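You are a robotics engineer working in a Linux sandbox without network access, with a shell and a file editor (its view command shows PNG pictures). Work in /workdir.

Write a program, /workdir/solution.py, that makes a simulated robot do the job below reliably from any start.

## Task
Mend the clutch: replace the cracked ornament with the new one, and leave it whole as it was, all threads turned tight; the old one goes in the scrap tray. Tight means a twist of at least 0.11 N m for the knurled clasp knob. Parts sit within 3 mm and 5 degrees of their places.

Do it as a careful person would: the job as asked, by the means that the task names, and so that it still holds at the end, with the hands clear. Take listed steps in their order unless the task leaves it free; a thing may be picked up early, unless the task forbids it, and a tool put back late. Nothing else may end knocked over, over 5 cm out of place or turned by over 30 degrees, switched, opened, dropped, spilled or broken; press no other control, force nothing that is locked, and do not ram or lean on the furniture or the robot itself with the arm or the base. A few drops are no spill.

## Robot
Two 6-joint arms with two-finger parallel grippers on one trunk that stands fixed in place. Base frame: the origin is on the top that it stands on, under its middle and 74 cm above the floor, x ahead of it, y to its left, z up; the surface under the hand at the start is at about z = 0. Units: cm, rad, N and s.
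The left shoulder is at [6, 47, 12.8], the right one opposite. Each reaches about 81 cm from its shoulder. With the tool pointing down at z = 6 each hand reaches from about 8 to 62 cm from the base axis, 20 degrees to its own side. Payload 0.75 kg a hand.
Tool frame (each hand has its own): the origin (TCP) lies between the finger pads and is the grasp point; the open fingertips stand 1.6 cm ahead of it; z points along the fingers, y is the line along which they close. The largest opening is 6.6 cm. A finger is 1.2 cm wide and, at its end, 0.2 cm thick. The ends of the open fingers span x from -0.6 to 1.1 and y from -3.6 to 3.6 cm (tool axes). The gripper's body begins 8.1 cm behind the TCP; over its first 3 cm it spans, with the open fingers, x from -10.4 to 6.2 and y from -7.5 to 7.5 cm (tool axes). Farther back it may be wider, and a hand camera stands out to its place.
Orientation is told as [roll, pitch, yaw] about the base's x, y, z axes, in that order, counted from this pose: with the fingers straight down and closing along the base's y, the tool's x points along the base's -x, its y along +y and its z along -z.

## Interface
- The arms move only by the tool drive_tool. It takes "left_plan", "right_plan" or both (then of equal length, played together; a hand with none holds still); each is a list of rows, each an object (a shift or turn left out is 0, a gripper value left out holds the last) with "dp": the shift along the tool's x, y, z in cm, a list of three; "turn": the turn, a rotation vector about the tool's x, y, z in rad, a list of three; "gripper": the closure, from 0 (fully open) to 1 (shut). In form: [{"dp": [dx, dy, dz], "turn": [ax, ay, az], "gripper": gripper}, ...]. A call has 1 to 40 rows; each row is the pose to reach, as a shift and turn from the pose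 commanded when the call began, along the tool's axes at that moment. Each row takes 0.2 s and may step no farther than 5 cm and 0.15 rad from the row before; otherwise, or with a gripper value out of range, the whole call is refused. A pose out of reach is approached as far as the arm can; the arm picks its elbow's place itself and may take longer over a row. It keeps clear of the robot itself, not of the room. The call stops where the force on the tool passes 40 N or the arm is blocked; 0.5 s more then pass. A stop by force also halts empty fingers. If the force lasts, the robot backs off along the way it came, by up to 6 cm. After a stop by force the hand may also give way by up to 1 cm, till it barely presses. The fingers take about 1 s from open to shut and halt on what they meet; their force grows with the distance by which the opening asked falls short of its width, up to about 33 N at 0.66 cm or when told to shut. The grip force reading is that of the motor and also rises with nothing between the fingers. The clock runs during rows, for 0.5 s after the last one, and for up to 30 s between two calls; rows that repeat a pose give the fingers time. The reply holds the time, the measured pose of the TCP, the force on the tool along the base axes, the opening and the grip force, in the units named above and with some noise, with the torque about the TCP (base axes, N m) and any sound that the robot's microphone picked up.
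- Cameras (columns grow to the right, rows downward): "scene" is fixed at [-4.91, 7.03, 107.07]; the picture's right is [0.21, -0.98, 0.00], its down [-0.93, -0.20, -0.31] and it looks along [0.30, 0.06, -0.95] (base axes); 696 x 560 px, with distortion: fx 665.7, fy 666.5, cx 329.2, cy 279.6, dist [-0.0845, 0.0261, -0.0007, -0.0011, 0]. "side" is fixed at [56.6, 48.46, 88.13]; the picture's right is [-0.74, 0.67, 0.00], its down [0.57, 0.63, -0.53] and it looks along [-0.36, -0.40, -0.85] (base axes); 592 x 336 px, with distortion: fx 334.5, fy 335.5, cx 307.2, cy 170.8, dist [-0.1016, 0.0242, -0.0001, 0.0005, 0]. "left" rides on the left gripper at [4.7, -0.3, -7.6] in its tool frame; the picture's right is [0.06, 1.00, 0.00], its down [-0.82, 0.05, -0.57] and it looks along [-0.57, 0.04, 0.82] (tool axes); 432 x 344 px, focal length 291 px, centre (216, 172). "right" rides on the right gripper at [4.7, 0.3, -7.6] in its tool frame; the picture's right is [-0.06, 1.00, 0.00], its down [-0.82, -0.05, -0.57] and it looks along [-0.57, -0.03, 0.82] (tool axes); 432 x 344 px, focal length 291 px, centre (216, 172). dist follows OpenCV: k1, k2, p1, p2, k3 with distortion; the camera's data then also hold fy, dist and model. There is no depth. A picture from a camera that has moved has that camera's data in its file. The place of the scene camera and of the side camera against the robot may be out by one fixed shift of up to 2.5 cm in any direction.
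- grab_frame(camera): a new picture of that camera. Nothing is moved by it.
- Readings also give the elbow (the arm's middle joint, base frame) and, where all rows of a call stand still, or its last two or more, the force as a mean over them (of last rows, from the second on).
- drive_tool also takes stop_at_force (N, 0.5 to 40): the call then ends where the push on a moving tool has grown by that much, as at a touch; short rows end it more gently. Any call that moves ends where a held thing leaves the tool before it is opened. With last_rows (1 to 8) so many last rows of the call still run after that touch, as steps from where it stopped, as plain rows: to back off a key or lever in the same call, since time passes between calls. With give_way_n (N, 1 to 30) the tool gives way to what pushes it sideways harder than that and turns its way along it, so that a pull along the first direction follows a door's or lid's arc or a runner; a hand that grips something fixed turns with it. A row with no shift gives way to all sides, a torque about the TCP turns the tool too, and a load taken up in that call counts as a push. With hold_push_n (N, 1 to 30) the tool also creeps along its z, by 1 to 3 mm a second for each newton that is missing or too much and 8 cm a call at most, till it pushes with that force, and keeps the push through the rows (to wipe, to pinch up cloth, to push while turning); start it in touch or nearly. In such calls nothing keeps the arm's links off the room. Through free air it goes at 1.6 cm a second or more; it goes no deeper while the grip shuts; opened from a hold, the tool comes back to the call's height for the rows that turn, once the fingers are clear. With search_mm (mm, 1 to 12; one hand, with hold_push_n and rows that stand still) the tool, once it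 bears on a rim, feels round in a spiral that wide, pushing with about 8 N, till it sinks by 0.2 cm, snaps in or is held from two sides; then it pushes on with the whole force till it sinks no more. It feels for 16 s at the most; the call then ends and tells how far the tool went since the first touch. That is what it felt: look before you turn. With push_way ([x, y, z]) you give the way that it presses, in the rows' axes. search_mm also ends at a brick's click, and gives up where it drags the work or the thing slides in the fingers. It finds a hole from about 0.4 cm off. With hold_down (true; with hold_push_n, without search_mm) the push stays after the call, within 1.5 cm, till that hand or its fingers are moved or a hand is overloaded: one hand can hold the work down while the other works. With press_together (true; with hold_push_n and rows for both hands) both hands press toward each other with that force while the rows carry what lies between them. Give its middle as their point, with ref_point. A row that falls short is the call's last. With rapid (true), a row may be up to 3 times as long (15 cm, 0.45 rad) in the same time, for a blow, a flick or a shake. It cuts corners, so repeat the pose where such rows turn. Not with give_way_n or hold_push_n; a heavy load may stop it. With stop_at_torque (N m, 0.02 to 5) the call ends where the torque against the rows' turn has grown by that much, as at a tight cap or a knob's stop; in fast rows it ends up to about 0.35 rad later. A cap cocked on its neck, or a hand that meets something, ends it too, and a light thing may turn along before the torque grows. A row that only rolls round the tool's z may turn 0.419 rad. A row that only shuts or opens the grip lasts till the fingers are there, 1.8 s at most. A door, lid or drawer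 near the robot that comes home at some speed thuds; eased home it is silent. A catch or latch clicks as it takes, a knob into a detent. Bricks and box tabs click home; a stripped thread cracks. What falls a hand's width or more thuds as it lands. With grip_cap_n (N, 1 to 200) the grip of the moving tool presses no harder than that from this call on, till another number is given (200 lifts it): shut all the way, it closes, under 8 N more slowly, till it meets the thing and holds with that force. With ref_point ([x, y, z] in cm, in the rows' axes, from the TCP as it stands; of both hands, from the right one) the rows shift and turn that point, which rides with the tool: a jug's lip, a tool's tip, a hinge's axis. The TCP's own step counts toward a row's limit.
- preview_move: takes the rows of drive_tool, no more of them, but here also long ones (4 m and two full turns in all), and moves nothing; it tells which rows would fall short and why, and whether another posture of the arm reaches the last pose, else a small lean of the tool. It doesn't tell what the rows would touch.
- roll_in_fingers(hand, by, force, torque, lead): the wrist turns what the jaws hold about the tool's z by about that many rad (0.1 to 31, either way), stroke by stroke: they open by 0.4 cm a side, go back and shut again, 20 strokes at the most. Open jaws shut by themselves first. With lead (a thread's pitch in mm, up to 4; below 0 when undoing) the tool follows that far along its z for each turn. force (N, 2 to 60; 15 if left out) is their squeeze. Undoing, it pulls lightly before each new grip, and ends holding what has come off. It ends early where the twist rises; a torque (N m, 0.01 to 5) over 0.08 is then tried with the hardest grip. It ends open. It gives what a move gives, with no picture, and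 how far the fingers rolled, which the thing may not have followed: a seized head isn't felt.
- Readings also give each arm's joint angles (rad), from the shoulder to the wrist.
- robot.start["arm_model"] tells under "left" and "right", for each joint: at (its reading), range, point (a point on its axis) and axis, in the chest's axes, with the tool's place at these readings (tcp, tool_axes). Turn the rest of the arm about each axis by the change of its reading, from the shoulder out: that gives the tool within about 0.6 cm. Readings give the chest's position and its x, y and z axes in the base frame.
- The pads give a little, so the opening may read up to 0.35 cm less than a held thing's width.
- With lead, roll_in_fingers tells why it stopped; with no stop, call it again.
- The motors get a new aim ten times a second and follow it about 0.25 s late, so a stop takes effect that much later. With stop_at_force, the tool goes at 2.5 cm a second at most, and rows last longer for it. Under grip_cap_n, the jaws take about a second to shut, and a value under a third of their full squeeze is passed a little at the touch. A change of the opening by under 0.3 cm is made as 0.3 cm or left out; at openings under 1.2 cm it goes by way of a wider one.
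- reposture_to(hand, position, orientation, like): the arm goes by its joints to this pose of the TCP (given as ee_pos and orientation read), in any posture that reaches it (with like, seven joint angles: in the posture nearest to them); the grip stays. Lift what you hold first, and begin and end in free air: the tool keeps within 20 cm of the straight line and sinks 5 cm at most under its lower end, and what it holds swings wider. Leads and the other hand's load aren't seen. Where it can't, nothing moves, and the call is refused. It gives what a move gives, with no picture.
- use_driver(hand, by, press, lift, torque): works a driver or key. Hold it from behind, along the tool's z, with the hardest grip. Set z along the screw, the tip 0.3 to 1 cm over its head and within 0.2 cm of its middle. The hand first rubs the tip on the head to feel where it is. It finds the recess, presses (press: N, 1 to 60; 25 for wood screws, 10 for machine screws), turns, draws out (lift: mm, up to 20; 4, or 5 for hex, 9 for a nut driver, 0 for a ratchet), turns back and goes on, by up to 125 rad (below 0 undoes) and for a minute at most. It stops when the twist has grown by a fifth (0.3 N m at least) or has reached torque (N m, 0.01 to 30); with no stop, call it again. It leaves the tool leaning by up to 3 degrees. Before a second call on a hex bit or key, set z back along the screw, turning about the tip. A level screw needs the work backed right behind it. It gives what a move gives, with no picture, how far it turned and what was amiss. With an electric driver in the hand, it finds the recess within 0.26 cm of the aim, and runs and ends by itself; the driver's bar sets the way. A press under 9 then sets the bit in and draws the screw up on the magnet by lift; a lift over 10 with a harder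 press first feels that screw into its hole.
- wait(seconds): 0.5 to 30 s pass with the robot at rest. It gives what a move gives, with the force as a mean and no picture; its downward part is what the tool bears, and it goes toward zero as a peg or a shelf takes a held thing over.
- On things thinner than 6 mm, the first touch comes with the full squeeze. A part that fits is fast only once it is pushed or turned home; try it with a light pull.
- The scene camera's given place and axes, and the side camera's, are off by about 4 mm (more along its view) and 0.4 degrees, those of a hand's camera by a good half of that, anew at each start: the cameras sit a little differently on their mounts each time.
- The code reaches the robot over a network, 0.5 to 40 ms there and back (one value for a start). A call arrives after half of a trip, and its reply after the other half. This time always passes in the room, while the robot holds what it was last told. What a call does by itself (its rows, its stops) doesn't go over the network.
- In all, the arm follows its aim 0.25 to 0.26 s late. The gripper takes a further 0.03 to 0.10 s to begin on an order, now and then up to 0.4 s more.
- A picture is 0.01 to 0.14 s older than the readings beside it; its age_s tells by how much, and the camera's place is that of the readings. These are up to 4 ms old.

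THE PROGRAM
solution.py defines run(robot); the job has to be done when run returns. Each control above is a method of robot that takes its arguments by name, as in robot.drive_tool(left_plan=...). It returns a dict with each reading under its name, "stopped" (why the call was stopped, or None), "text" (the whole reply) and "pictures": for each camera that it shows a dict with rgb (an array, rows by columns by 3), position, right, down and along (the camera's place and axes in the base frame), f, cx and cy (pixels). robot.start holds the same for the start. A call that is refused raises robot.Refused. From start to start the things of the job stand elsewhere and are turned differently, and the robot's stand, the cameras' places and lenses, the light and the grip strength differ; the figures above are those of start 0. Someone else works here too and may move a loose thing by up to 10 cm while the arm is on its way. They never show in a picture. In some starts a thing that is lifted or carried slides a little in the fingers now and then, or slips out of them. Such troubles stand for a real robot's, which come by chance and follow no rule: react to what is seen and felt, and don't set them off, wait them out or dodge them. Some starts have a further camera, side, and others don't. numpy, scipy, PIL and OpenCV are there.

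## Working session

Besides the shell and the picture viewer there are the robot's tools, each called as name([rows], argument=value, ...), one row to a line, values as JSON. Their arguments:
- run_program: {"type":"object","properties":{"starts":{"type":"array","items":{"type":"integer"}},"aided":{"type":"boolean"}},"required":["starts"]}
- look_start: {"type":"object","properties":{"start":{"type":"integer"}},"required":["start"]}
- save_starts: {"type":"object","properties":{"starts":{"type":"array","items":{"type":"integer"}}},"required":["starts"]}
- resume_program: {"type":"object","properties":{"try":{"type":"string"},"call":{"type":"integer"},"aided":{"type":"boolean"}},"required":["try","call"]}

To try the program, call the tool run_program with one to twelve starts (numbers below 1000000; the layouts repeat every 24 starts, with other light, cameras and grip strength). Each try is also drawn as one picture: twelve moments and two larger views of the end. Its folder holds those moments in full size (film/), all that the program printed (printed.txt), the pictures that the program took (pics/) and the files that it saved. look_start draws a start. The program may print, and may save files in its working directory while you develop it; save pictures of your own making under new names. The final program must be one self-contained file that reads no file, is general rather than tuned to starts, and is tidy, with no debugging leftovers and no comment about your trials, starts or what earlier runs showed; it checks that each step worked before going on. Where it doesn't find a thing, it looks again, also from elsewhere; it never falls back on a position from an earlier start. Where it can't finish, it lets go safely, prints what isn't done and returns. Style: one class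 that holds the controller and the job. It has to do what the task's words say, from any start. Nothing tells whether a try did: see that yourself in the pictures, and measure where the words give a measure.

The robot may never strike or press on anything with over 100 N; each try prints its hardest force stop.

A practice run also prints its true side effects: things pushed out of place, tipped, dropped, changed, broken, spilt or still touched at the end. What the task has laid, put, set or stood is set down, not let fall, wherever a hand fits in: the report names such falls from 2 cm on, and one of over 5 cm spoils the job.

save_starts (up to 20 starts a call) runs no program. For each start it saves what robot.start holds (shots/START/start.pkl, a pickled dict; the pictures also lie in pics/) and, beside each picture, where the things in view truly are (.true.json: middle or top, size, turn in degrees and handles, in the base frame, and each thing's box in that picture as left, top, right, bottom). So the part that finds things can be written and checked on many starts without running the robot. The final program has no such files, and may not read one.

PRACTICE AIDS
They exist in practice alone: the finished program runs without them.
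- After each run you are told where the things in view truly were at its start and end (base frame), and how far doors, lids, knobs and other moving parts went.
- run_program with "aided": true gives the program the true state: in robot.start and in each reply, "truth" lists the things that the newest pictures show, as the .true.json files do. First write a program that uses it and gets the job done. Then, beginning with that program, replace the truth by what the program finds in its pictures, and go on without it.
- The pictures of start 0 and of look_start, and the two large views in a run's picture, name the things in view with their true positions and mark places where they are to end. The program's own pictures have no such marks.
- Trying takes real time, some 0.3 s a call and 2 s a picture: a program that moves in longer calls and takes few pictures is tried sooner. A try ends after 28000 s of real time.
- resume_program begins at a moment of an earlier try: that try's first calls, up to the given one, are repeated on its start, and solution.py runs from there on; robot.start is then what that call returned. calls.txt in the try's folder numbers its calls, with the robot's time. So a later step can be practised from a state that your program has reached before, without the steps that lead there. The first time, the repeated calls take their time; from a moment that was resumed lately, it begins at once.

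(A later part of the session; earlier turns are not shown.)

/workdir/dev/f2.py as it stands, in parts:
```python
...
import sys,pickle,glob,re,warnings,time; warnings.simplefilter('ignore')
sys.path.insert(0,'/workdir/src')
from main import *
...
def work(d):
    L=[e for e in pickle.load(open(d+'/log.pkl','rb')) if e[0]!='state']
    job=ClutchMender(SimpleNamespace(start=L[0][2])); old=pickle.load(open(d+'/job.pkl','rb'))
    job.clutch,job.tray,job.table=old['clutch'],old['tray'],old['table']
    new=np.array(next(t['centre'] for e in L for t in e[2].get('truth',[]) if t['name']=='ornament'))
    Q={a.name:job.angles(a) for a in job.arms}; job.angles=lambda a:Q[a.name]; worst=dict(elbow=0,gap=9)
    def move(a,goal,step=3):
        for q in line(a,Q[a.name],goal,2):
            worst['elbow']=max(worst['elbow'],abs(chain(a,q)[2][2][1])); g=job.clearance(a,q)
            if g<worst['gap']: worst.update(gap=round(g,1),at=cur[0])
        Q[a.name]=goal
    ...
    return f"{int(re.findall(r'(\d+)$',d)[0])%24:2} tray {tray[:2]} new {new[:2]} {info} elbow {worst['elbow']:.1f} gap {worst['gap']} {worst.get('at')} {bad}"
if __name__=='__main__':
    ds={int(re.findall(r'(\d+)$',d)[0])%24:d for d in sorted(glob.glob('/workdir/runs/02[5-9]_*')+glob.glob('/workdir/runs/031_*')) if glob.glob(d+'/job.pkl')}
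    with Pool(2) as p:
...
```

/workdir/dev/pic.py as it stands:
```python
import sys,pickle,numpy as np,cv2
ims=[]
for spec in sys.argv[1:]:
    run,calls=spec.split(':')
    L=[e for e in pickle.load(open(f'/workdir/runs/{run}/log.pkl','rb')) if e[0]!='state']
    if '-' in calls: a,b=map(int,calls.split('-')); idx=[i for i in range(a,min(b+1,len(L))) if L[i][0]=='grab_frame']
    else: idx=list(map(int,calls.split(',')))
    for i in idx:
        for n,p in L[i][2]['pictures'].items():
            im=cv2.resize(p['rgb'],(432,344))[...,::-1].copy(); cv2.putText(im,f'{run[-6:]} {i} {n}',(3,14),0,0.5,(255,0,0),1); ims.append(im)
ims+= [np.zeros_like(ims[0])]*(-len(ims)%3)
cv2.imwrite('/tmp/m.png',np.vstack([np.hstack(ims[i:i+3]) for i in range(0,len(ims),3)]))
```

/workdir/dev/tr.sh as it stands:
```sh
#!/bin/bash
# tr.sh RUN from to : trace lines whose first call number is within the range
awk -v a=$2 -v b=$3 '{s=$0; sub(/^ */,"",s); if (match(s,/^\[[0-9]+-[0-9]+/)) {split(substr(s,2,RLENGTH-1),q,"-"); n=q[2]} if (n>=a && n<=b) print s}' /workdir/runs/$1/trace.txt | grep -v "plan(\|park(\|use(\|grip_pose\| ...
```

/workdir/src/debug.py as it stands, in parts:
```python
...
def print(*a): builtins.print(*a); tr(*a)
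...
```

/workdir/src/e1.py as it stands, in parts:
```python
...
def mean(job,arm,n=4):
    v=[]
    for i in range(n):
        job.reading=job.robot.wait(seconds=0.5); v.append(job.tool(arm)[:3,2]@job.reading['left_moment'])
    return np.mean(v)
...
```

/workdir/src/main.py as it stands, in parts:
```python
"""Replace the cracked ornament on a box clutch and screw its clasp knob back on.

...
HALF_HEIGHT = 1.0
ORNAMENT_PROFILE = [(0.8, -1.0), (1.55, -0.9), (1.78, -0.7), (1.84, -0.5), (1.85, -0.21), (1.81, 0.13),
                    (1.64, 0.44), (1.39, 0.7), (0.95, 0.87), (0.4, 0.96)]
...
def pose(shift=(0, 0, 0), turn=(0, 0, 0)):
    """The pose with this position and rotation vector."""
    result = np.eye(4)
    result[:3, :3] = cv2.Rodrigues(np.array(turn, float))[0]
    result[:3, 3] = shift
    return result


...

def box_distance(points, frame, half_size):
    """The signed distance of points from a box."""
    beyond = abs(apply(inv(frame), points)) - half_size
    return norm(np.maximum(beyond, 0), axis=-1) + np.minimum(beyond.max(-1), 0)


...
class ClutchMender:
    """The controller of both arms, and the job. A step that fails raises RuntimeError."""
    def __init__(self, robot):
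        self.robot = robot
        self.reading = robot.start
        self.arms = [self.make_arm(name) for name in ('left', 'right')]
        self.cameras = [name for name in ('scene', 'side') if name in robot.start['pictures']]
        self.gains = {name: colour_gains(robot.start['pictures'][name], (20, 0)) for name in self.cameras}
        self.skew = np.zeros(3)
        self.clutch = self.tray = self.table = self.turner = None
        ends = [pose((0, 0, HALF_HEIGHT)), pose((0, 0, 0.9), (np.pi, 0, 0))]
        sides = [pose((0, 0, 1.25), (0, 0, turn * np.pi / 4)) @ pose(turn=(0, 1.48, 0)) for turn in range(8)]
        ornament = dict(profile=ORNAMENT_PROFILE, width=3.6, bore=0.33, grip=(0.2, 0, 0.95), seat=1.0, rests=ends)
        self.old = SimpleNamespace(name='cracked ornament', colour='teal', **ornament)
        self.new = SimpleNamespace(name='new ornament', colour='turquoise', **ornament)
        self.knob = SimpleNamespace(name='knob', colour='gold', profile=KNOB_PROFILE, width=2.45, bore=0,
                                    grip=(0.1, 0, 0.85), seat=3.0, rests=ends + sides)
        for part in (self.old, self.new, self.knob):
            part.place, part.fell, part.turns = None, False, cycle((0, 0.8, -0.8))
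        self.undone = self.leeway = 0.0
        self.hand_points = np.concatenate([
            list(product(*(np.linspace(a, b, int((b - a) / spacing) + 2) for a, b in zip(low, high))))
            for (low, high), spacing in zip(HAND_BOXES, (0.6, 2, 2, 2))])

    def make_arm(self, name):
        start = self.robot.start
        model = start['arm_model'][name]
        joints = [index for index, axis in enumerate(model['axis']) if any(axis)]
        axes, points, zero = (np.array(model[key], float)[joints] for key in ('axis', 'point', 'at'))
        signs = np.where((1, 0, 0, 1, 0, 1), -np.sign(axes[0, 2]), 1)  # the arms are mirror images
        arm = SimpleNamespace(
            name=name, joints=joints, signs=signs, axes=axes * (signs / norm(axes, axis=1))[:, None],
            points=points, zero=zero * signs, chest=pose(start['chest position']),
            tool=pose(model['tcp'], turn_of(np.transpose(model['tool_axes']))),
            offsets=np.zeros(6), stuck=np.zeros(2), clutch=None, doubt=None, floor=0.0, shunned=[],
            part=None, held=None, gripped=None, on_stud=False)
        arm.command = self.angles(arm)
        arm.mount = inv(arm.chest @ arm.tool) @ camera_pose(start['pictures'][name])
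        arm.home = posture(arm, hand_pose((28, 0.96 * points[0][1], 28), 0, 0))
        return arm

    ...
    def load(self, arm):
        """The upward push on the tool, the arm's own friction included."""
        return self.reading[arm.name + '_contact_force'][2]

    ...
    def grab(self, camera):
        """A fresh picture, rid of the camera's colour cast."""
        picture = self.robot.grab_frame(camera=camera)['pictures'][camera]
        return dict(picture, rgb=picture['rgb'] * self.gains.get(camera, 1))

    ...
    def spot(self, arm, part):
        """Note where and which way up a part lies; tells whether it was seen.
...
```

```bash
cd /workdir; for r in 045_start130 045_start138; do echo $r; dev/tr.sh $r 240 420 200 | grep "spot(\|righting_grip\|Could\|grasp(\|free_spot\|) -> False TRUE" | sed 's/ undone.*//' | cut -c1-175 | head -16; done; grep "spot(" runs/045_start138/trace.txt | sed 's/  */ /g' | cut -c1-90 | tail -9
```

```text
045_start130
Could not fit the new ornament: the new ornament slipped out of the fingers.
[258-264 t334] spot(left,new ornament) -> False hits 4 share 0.17
Could not fit the new ornament: the new ornament is not where it was.
[279-285 t369] spot(left,new ornament) -> True hits 4 share 0.33 rest [ 38.02 -11.71   0.85] axis [ 0.75  0.32 -0.58] TRUE [37.7, -10.2, 1.7] tilt 97
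[286-285 t369] righting_grip(left,new ornament) -> [T[ 37.65 -11.62   2.11]z[ 11.7 -27.6],0.55]
[309-309 t388] grasp(left,new ornament,T[ 37.84 -11.01   1.62]z[50.5 11.6]) -> RAISED
Could not fit the new ornament: the fingers did not get hold of the new ornament.
[332-338 t435] spot(left,new ornament) -> True hits 6 share 0.88 rest [38.89 -9.39  1.05] axis [ 0.  0. -1.] TRUE [38.8, -8.9, 1.0] tilt 180
[339-338 t435] righting_grip(left,new ornament) -> [T[39.25 -8.51  1.9 ]z[-15.4 -37.2],0.95]
[350-350 t448] grasp(left,new ornament,T[38.85 -9.43  1.24]z[ 0.8 -1.6]) TRUE [38.8, -8.9, 1.0] tilt 180
[352-351 t450] free_spot(new ornament,[left,0.95],[left,0],12) -> [10.25 21.4   1.3 ]
[356-364 t465] slide(left,[ 0.42 -0.08  1.01],T[10.25 21.4   1.3 ]z[0. 0.],-1.50,0.40,0.40) -> False TRUE [9.9, 21.7, 1.9] tilt 81
[369-375 t483] spot(left,new ornament) -> False hits 5 share 0.17
Could not fit the new ornament: the new ornament is not where it was.
[389-395 t516] spot(left,new ornament) -> False hits 5 share 0.17
Could not fit the new ornament: the new ornament is not where it was.
045_start138
Could not fit the new ornament: the new ornament slipped out of the fingers.
[255-261 t349] spot(right,new ornament) -> True hits 6 share 0.75 rest [ 31.46 -16.11   1.17] axis [-0.01 -0.03 -1.  ] TRUE [33.1, -12.0, 2.6] tilt 2
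[262-261 t349] righting_grip(right,new ornament) -> [T[ 31.83 -16.98   2.01]z[-15.4  37.2],0.95]
[275-275 t368] grasp(right,new ornament,T[ 31.27 -16.03   1.1 ]z[ 1.4 -1.2]) TRUE [30.5, -15.8, 1.1] tilt 180
[277-276 t369] free_spot(new ornament,[right,0.95],[left,0],12) -> [19.61 24.94  1.48]
[286-291 t388] slide(right,[0.13 0.03 1.13],T[19.61 24.94  1.48]z[0. 0.],-1.50,0.40,0.40) -> False TRUE [18.9, 24.7, 4.2] tilt 81
[299-305 t414] spot(left,new ornament) -> True hits 5 share 0.75 rest [21.36 25.58  1.07] axis [ 0.    0.02 -1.  ] TRUE [21.2, 25.8, 1.0] tilt 180
[306-305 t414] righting_grip(left,new ornament) -> [T[22.23 25.94  1.91]z[-37.2 -15.4],0.95]
[311-318 t437] spot(left,new ornament) -> True hits 6 share 0.88 rest [18.91 20.54  1.1 ] axis [-0.02  0.   -1.  ] TRUE [18.8, 20.7, 1.0] tilt 180
[320-327 t453] spot(left,new ornament) -> True hits 4 share 0.50 rest [18.9  20.58  1.07] axis [-0.02 -0.   -1.  ] TRUE [18.8, 20.7, 1.0] tilt 180
[328-327 t453] righting_grip(left,new ornament) -> [T[19.58 21.25  1.91]z[-28.5 -28.5],0.95]
[338-338 t464] grasp(left,new ornament,T[18.93 20.56  1.05]z[ 0.6 -1.3]) TRUE [18.6, 20.8, 1.0] tilt 180
[340-339 t465] free_spot(new ornament,[left,0.95],[left,0],12) -> [13.31 20.74  1.12]
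[344-356 t486] slide(left,[ 0.18 -0.16  1.3 ],T[13.31 20.74  1.12]z[0. 0.],-1.50,0.40,0.40) -> False TRUE [13.0, 21.1, 1.7] tilt 74
[361-369 t511] spot(left,new ornament) -> False hits 4 share 0.13
Could not fit the new ornament: the new ornament is not where it was.
 [453-460 t666] spot(left,new ornament) -> False hits 5 share 0.20
 [482-489 t715] spot(left,new ornament) -> False hits 4 share 0.17
 [503-509 t750] spot(left,new ornament) -> False hits 4 share 0.18
 [523-530 t787] spot(left,new ornament) -> True hits 4 share 0.17 rest [11.9 21.18 1.86] a
 [545-544 t802] free_spot(new ornament,[left,0.95],[left,0],12) -> [13.31 20.74 1.26]
 [561-568 t839] spot(left,new ornament) -> True hits 5 share 0.62 rest [13.12 20.8 1.04] a
 [580-579 t850] free_spot(new ornament,[left,0.95],[left,0],12) -> [13.31 20.74 1.26]
 [597-605 t893] spot(left,new ornament) -> False hits 4 share 0.15
 [627-634 t941] spot(left,new ornament) -> False hits 5 share 0.21
```

```bash
cd /workdir; cp src/main.py src/main_v14.py; cat > /tmp/ed.py <<'EOF'
p='/workdir/src/main.py'
s=open(p).read()
def rep(a,b,n=1):
    global s
    assert s.count(a)==n,(s.count(a),a)
    s=s.replace(a,b)
rep('''        ends = [pose((0, 0, HALF_HEIGHT)), pose((0, 0, 0.9), (np.pi, 0, 0))]
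        sides = [pose((0, 0, 1.25), (0, 0, turn * np.pi / 4)) @ pose(turn=(0, 1.48, 0)) for turn in range(8)]
        ornament = dict(profile=ORNAMENT_PROFILE, width=3.6, bore=0.33, grip=(0.2, 0, 0.95), seat=1.0, rests=ends)
''','''        ornament = dict(profile=ORNAMENT_PROFILE, width=3.6, bore=0.33, grip=(0.2, 0, 0.95), seat=1.0,
                        rests=resting_poses(1.7, 1.35))
''')
rep('''seat=3.0, rests=ends + sides)''','''seat=3.0, rests=resting_poses(1.25, 1.48))''')
rep('''def box_distance(points, frame, half_size):''','''def resting_poses(height, tilt):
    """The ways in which a loose part can lie: upright, upside down, or on its side at this height and tilt."""
    sides = [pose((0, 0, height), (0, 0, turn * np.pi / 4)) @ pose(turn=(0, tilt, 0)) for turn in range(8)]
    return [pose((0, 0, HALF_HEIGHT)), pose((0, 0, 0.9), (np.pi, 0, 0))] + sides


def box_distance(points, frame, half_size):''')
open(p,'w').write(s)
EOF
python3 /tmp/ed.py; cat > dev/s1.py <<'EOF'
"""replay the looks of spot() on ornaments"""
import sys,pickle,glob,warnings,time; warnings.simplefilter('ignore')
sys.path.insert(0,'/workdir/src')
from main import *
from multiprocessing import Pool
np.set_printoptions(precision=2,suppress=True,linewidth=170)
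def work(d):
    L=pickle.load(open(d+'/log.pkl','rb')); out=[]
    if 'arm_model' not in L[0][2]: return out
    job=ClutchMender(SimpleNamespace(start=L[0][2])); old=pickle.load(open(d+'/job.pkl','rb')); job.tray=old['tray']; job.gains=old.get('gains',{})
    n=-1
    for i,e in enumerate(L):
        n+=e[0]!='state'
        if e[0]!='state' or e[1]['name']!='spot' or 'ornament' not in e[2]['args']: continue
        part=job.old if 'cracked' in e[2]['args'] else job.new; arm=pickle.loads(e[2]['state']); arm.part=None
        grabs=[]
        for f in L[i+1:]:
            if f[0]=='state': break
            if f[0]=='grab_frame' and f[1]['camera']==arm.name: grabs.append(f[2])
        tn='ornament' if part is job.new else 'cracked ornament'
        T=[t for g in grabs[:2] for t in g.get('truth',[]) if t['name']==tn and 'centre' in t]
        if len(grabs)<2 or len(T)<2 or norm(np.subtract(T[0]['centre'],T[1]['centre']))>0.5: continue
        it=iter(grabs); T=T[1]
        def face(*a): job.reading=next(it)
        job.face=face; job.robot=SimpleNamespace(grab_frame=lambda camera: job.reading)
        part.place=np.array(T['centre'],float); t=time.process_time()
        try: ok=job.spot(arm,part)
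        except Exception as x: out.append((d,n,'EXC',repr(x))); continue
        tilt=np.degrees(np.arccos(part.rest[2,2])) if hasattr(part,'rest') else -1
        out.append((d[-12:],n,tn[:3],bool(ok),round(tilt),T['tilt'],(part.place-T['centre']),round(time.process_time()-t,1)))
    return out
if __name__=='__main__':
    ds=[d for p in sys.argv[1:] for d in sorted(glob.glob('/workdir/runs/'+p)) if glob.glob(d+'/job.pkl')]
    with Pool(2) as p: R=[r for o in p.map(work,ds,1) for r in o]
    good=[r for r in R if r[2]!='EXC' and r[3] and abs(r[4]-r[5])<25]
    print(len(good),'of',len(R),'right; by true tilt',{k:sum(1 for r in good if round(r[5]/90)==k) for k in range(3)},'cpu',np.mean([r[-1] for r in good]))
    for r in R:
        if not any(r is g for g in good) or 30<r[5]<150: print(*r)
EOF
timeout 570 python3 dev/s1.py '045_*' '043_*' '038_*'
```

```text
0 of 86 right; by true tilt {0: 0, 1: 0, 2: 0} cpu nan
/workdir/runs/045_start130 215 EXC KeyError('left_joint angles')
/workdir/runs/045_start130 257 EXC KeyError('left_joint angles')
/workdir/runs/045_start130 278 EXC KeyError('left_joint angles')
/workdir/runs/045_start130 331 EXC KeyError('left_joint angles')
/workdir/runs/045_start130 368 EXC KeyError('left_joint angles')
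/workdir/runs/045_start130 388 EXC KeyError('left_joint angles')
/workdir/runs/045_start130 408 EXC KeyError('left_joint angles')
/workdir/runs/045_start130 437 EXC KeyError('left_joint angles')
/workdir/runs/045_start130 459 EXC KeyError('left_joint angles')
/workdir/runs/045_start130 479 EXC KeyError('left_joint angles')
/workdir/runs/045_start130 508 EXC KeyError('left_joint angles')
/workdir/runs/045_start131 159 EXC KeyError('left_joint angles')
/workdir/runs/045_start131 176 EXC KeyError('left_joint angles')
/workdir/runs/045_start131 215 EXC KeyError('left_joint angles')
/workdir/runs/045_start131 259 EXC KeyError('left_joint angles')
/workdir/runs/045_start133 172 EXC KeyError('left_joint angles')
/workdir/runs/045_start133 180 EXC KeyError('left_joint angles')
/workdir/runs/045_start133 238 EXC KeyError('left_joint angles')
/workdir/runs/045_start133 277 EXC KeyError('right_joint angles')
/workdir/runs/045_start133 317 EXC KeyError('right_joint angles')
/workdir/runs/045_start135 158 EXC KeyError('right_joint angles')
/workdir/runs/045_start135 212 EXC KeyError('left_joint angles')
/workdir/runs/045_start135 250 EXC KeyError('left_joint angles')
/workdir/runs/045_start137 149 EXC KeyError('right_joint angles')
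/workdir/runs/045_start137 207 EXC KeyError('left_joint angles')
/workdir/runs/045_start137 297 EXC KeyError('left_joint angles')
/workdir/runs/045_start137 333 EXC KeyError('left_joint angles')
/workdir/runs/045_start137 370 EXC KeyError('left_joint angles')
/workdir/runs/045_start137 380 EXC KeyError('left_joint angles')
/workdir/runs/045_start138 157 EXC KeyError('left_joint angles')
/workdir/runs/045_start138 216 EXC KeyError('right_joint angles')
/workdir/runs/045_start138 298 EXC KeyError('left_joint angles')
/workdir/runs/045_start138 310 EXC KeyError('left_joint angles')
/workdir/runs/045_start138 319 EXC KeyError('left_joint angles')
/workdir/runs/045_start138 360 EXC KeyError('left_joint angles')
/workdir/runs/045_start138 382 EXC KeyError('left_joint angles')
/workdir/runs/045_start138 411 EXC KeyError('left_joint angles')
/workdir/runs/045_start138 432 EXC KeyError('left_joint angles')
/workdir/runs/045_start138 452 EXC KeyError('left_joint angles')
/workdir/runs/045_start138 481 EXC KeyError('left_joint angles')
/workdir/runs/045_start138 502 EXC KeyError('left_joint angles')
/workdir/runs/045_start138 522 EXC KeyError('left_joint angles')
/workdir/runs/045_start138 560 EXC KeyError('left_joint angles')
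/workdir/runs/045_start138 596 EXC KeyError('left_joint angles')
/workdir/runs/045_start138 626 EXC KeyError('left_joint angles')
/workdir/runs/045_start140 156 EXC KeyError('left_joint angles')
/workdir/runs/045_start140 209 EXC KeyError('right_joint angles')
/workdir/runs/045_start140 247 EXC KeyError('right_joint angles')
/workdir/runs/045_start140 270 EXC KeyError('right_joint angles')
/workdir/runs/045_start140 310 EXC KeyError('right_joint angles')
/workdir/runs/045_start140 374 EXC KeyError('left_joint angles')
/workdir/runs/045_start143 157 EXC KeyError('left_joint angles')
/workdir/runs/045_start143 215 EXC KeyError('right_joint angles')
/workdir/runs/045_start143 261 EXC KeyError('left_joint angles')
/workdir/runs/045_start143 305 EXC KeyError('right_joint angles')
/workdir/runs/045_start143 313 EXC KeyError('right_joint angles')
/workdir/runs/043_start110 182 EXC KeyError('right_joint angles')
/workdir/runs/043_start113 171 EXC KeyError('left_joint angles')
/workdir/runs/043_start120 165 EXC KeyError('left_joint angles')
/workdir/runs/043_start121 166 EXC KeyError('right_joint angles')
/workdir/runs/043_start122 171 EXC KeyError('right_joint angles')
/workdir/runs/043_start123 176 EXC KeyError('left_joint angles')
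/workdir/runs/043_start123 183 EXC KeyError('left_joint angles')
/workdir/runs/043_start124 161 EXC KeyError('left_joint angles')
/workdir/runs/043_start125 183 EXC KeyError('left_joint angles')
/workdir/runs/043_start126 166 EXC KeyError('right_joint angles')
/workdir/runs/043_start127 158 EXC KeyError('left_joint angles')
/workdir/runs/043_start128 181 EXC KeyError('right_joint angles')
/workdir/runs/043_start129 175 EXC KeyError('left_joint angles')
/workdir/runs/038_start100 235 EXC KeyError('left_joint angles')
/workdir/runs/038_start102 211 EXC KeyError('right_joint angles')
/workdir/runs/038_start102 246 EXC KeyError('right_joint angles')
/workdir/runs/038_start102 280 EXC KeyError('right_joint angles')
/workdir/runs/038_start102 323 EXC KeyError('right_joint angles')
/workdir/runs/038_start107 155 EXC KeyError('left_joint angles')
/workdir/runs/038_start107 198 EXC KeyError('left_joint angles')
/workdir/runs/038_start107 251 EXC KeyError('left_joint angles')
/workdir/runs/038_start107 312 EXC KeyError('left_joint angles')
/workdir/runs/038_start107 347 EXC KeyError('left_joint angles')
/workdir/runs/038_start107 354 EXC KeyError('left_joint angles')
/workdir/runs/038_start97 154 EXC KeyError('left_joint angles')
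/workdir/runs/038_start97 208 EXC KeyError('right_joint angles')
/workdir/runs/038_start97 247 EXC KeyError('left_joint angles')
/workdir/runs/038_start97 285 EXC KeyError('left_joint angles')
/workdir/runs/038_start97 323 EXC KeyError('left_joint angles')
/workdir/runs/038_start97 333 EXC KeyError('left_joint angles')
```

```bash
cd /workdir; python3 - <<'EOF'
p='dev/s1.py'; s=open(p).read()
s=s.replace("        grabs=[]\n","        grabs=[]; last=next(f[2] for f in L[i::-1] if 'left_joint angles' in f[2])\n")
s=s.replace("            if f[0]=='grab_frame' and f[1]['camera']==arm.name: grabs.append(f[2])","            if 'left_joint angles' in f[2]: last=f[2]\n            if f[0]=='grab_frame' and f[1]['camera']==arm.name: grabs.append({**last,**f[2]})")
s=s.replace("    for r in R:\n","    for r in R[:0] if len(good)==0 else R:\n")
open(p,'w').write(s)
EOF
timeout 570 python3 dev/s1.py '045_*' '043_*' '038_*' | head -40
```

```text
82 of 86 right; by true tilt {0: 48, 1: 23, 2: 11} cpu 1.8780487804878048
045_start130 257 orn True 87 97 [ 0.19 -0.32  0.23] 2.0
045_start130 278 orn True 91 97 [ 0.39 -1.29 -0.73] 2.0
045_start130 368 orn True 74 74 [ 0.55 -0.28  0.24] 1.9
045_start130 388 orn True 75 74 [ 0.47 -0.27  0.27] 1.9
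045_start130 408 orn True 74 74 [ 0.52 -0.26  0.26] 2.1
045_start130 437 orn True 74 74 [ 0.61 -0.36  0.26] 2.0
045_start130 459 orn True 74 74 [ 0.49 -0.33  0.2 ] 2.1
045_start130 479 orn True 74 74 [ 0.53 -0.38  0.23] 2.0
045_start130 508 orn True 73 74 [ 0.59 -0.31  0.28] 2.1
045_start131 159 cra True 0 180 [-2.14 -0.88  0.59] 0.8
045_start131 176 cra True 0 180 [-2.24 -1.05  0.61] 0.8
045_start133 172 cra True 0 180 [0.33 2.16 2.14] 0.9
045_start133 180 cra True 0 180 [0.31 1.56 2.44] 0.8
045_start137 297 orn True 75 74 [0.91 0.25 0.55] 2.1
045_start138 360 orn True 74 74 [ 0.24 -0.16  0.28] 2.1
045_start138 382 orn True 74 74 [ 0.26 -0.12  0.22] 2.1
045_start138 411 orn True 74 74 [ 0.28 -0.01  0.23] 2.1
045_start138 432 orn True 74 74 [ 0.31 -0.07  0.31] 2.0
045_start138 452 orn True 74 74 [ 0.34 -0.1   0.3 ] 2.1
045_start138 481 orn True 74 74 [ 0.32 -0.09  0.14] 2.1
045_start138 502 orn True 74 74 [ 0.31 -0.26  0.24] 2.1
045_start138 522 orn True 74 74 [ 0.33 -0.17  0.18] 2.1
045_start138 596 orn True 75 74 [ 0.24 -0.22  0.44] 2.0
045_start138 626 orn True 73 74 [ 0.24 -0.01  0.52] 2.1
045_start140 247 orn True 73 97 [ 0.12 -0.14  0.18] 2.1
045_start140 270 orn True 90 97 [ 0.18 -0.13  0.01] 2.1
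045_start140 310 orn True 90 97 [ 0.36 -0.09  0.16] 2.1
```

```bash
cd /workdir; dev/tr.sh 045_start131 146 200 200 | grep "spot(\|Could\|grasp(\|stays\|find(\|search" | sed 's/ undone.*//' | cut -c1-175 | head; dev/tr.sh 045_start133 160 260 200 | grep "spot(\|Could\|grasp(\|stays\|search" | sed 's/ undone.*//' | cut -c1-175 | head -14; python3 dev/pic.py 045_start131:160-168 045_start133:172-181
```

```text
[154-156 t198] search(tray,2.50,[22.23 34.25  0.4 ],..) -> T[22.15 34.5   0.4 ]z[0. 0.]
[158-158 t198] search(cracked ornament,1.00,[25.89 14.37  0.  ],..) -> [33.25  6.87  1.  ]
[157-158 t198] find(cracked ornament)
[160-162 t208] spot(left,cracked ornament) -> False
Could not put the cracked ornament in the tray: the cracked ornament is not where it was.
[172-174 t227] search(tray,2.50,[22.15 34.5   0.4 ],..) -> T[22.15 34.5   0.4 ]z[0. 0.]
[175-175 t227] find(cracked ornament)
[177-181 t237] spot(left,cracked ornament) -> True hits 66 share 0.69 rest [28.66  4.85 13.31] axis [ 0. -0.  1.] TRUE [30.9, 5.9, 12.7] tilt 180
[183-183 t239] stays(left,cracked ornament) -> True hits 65 share 0.68 rest [28.64  4.91 13.41] axis [0. 0. 1.] TRUE [30.9, 5.9, 12.7] tilt 180
[188-188 t242] stays(left,cracked ornament) -> True hits 63 share 0.66 rest [28.66  4.96 13.3 ] axis [ 0. -0.  1.] TRUE [30.9, 5.9, 12.7] tilt 180
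[167-169 t216] search(tray,2.50,[39.84 16.29  0.4 ],..) -> T[39.85 16.35  0.4 ]z[0. 0.]
[171-171 t216] search(cracked ornament,1.00,[32.6  3.5  0. ],..) -> [52.25 18.59  1.  ]
[173-179 t229] spot(left,cracked ornament) -> True hits 65 share 0.68 rest [52.04 21.75  3.11] axis [0. 0. 1.] TRUE [51.7, 19.6, 1.0] tilt 180
[181-188 t244] spot(left,cracked ornament) -> True hits 60 share 0.62 rest [52.02 21.17  3.42] axis [ 0. -0.  1.] TRUE [51.7, 19.6, 1.0] tilt 180
[195-195 t257] stays(left,cracked ornament) -> True hits 60 share 0.62 rest [52.74 20.98  3.39] axis [0. 0. 1.] TRUE [51.7, 19.6, 1.0] tilt 180
[209-209 t267] stays(left,cracked ornament) -> True hits 52 share 0.54 rest [52.81 21.08  3.38] axis [0. 0. 1.] TRUE [51.7, 19.6, 1.0] tilt 180
[210-210 t269] grasp(left,cracked ornament,T[52.81 21.08  3.38]z[0. 0.]) TRUE [51.6, 19.3, 1.0] tilt 180
[218-220 t286] search(tray,2.50,[39.85 16.35  0.4 ],..) -> T[39.85 16.35  0.4 ]z[0. 0.]
Could not put the cracked ornament in the tray: the cracked ornament slipped out of the fingers.
[233-235 t313] search(tray,2.50,[39.85 16.35  0.4 ],..) -> T[40.   16.35  0.4 ]z[0. 0.]
[237-237 t313] search(cracked ornament,1.00,[40.26 16.15  0.  ],..) -> [42.03 16.83  1.  ]
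[239-243 t324] spot(left,cracked ornament) -> True hits 75 share 0.78 rest [42.43 19.27  3.67] axis [-0. -0.  1.] TRUE [41.3, 17.7, 1.4] tilt 0
[246-246 t329] stays(left,cracked ornament) -> True hits 67 share 0.70 rest [42.5  19.13  3.49] axis [ 0. -0.  1.] TRUE [41.3, 17.7, 1.4] tilt 0
[252-252 t333] stays(left,cracked ornament) -> True hits 52 share 0.54 rest [42.53 19.09  3.37] axis [ 0. -0.  1.] TRUE [41.3, 17.7, 1.4] tilt 0
```

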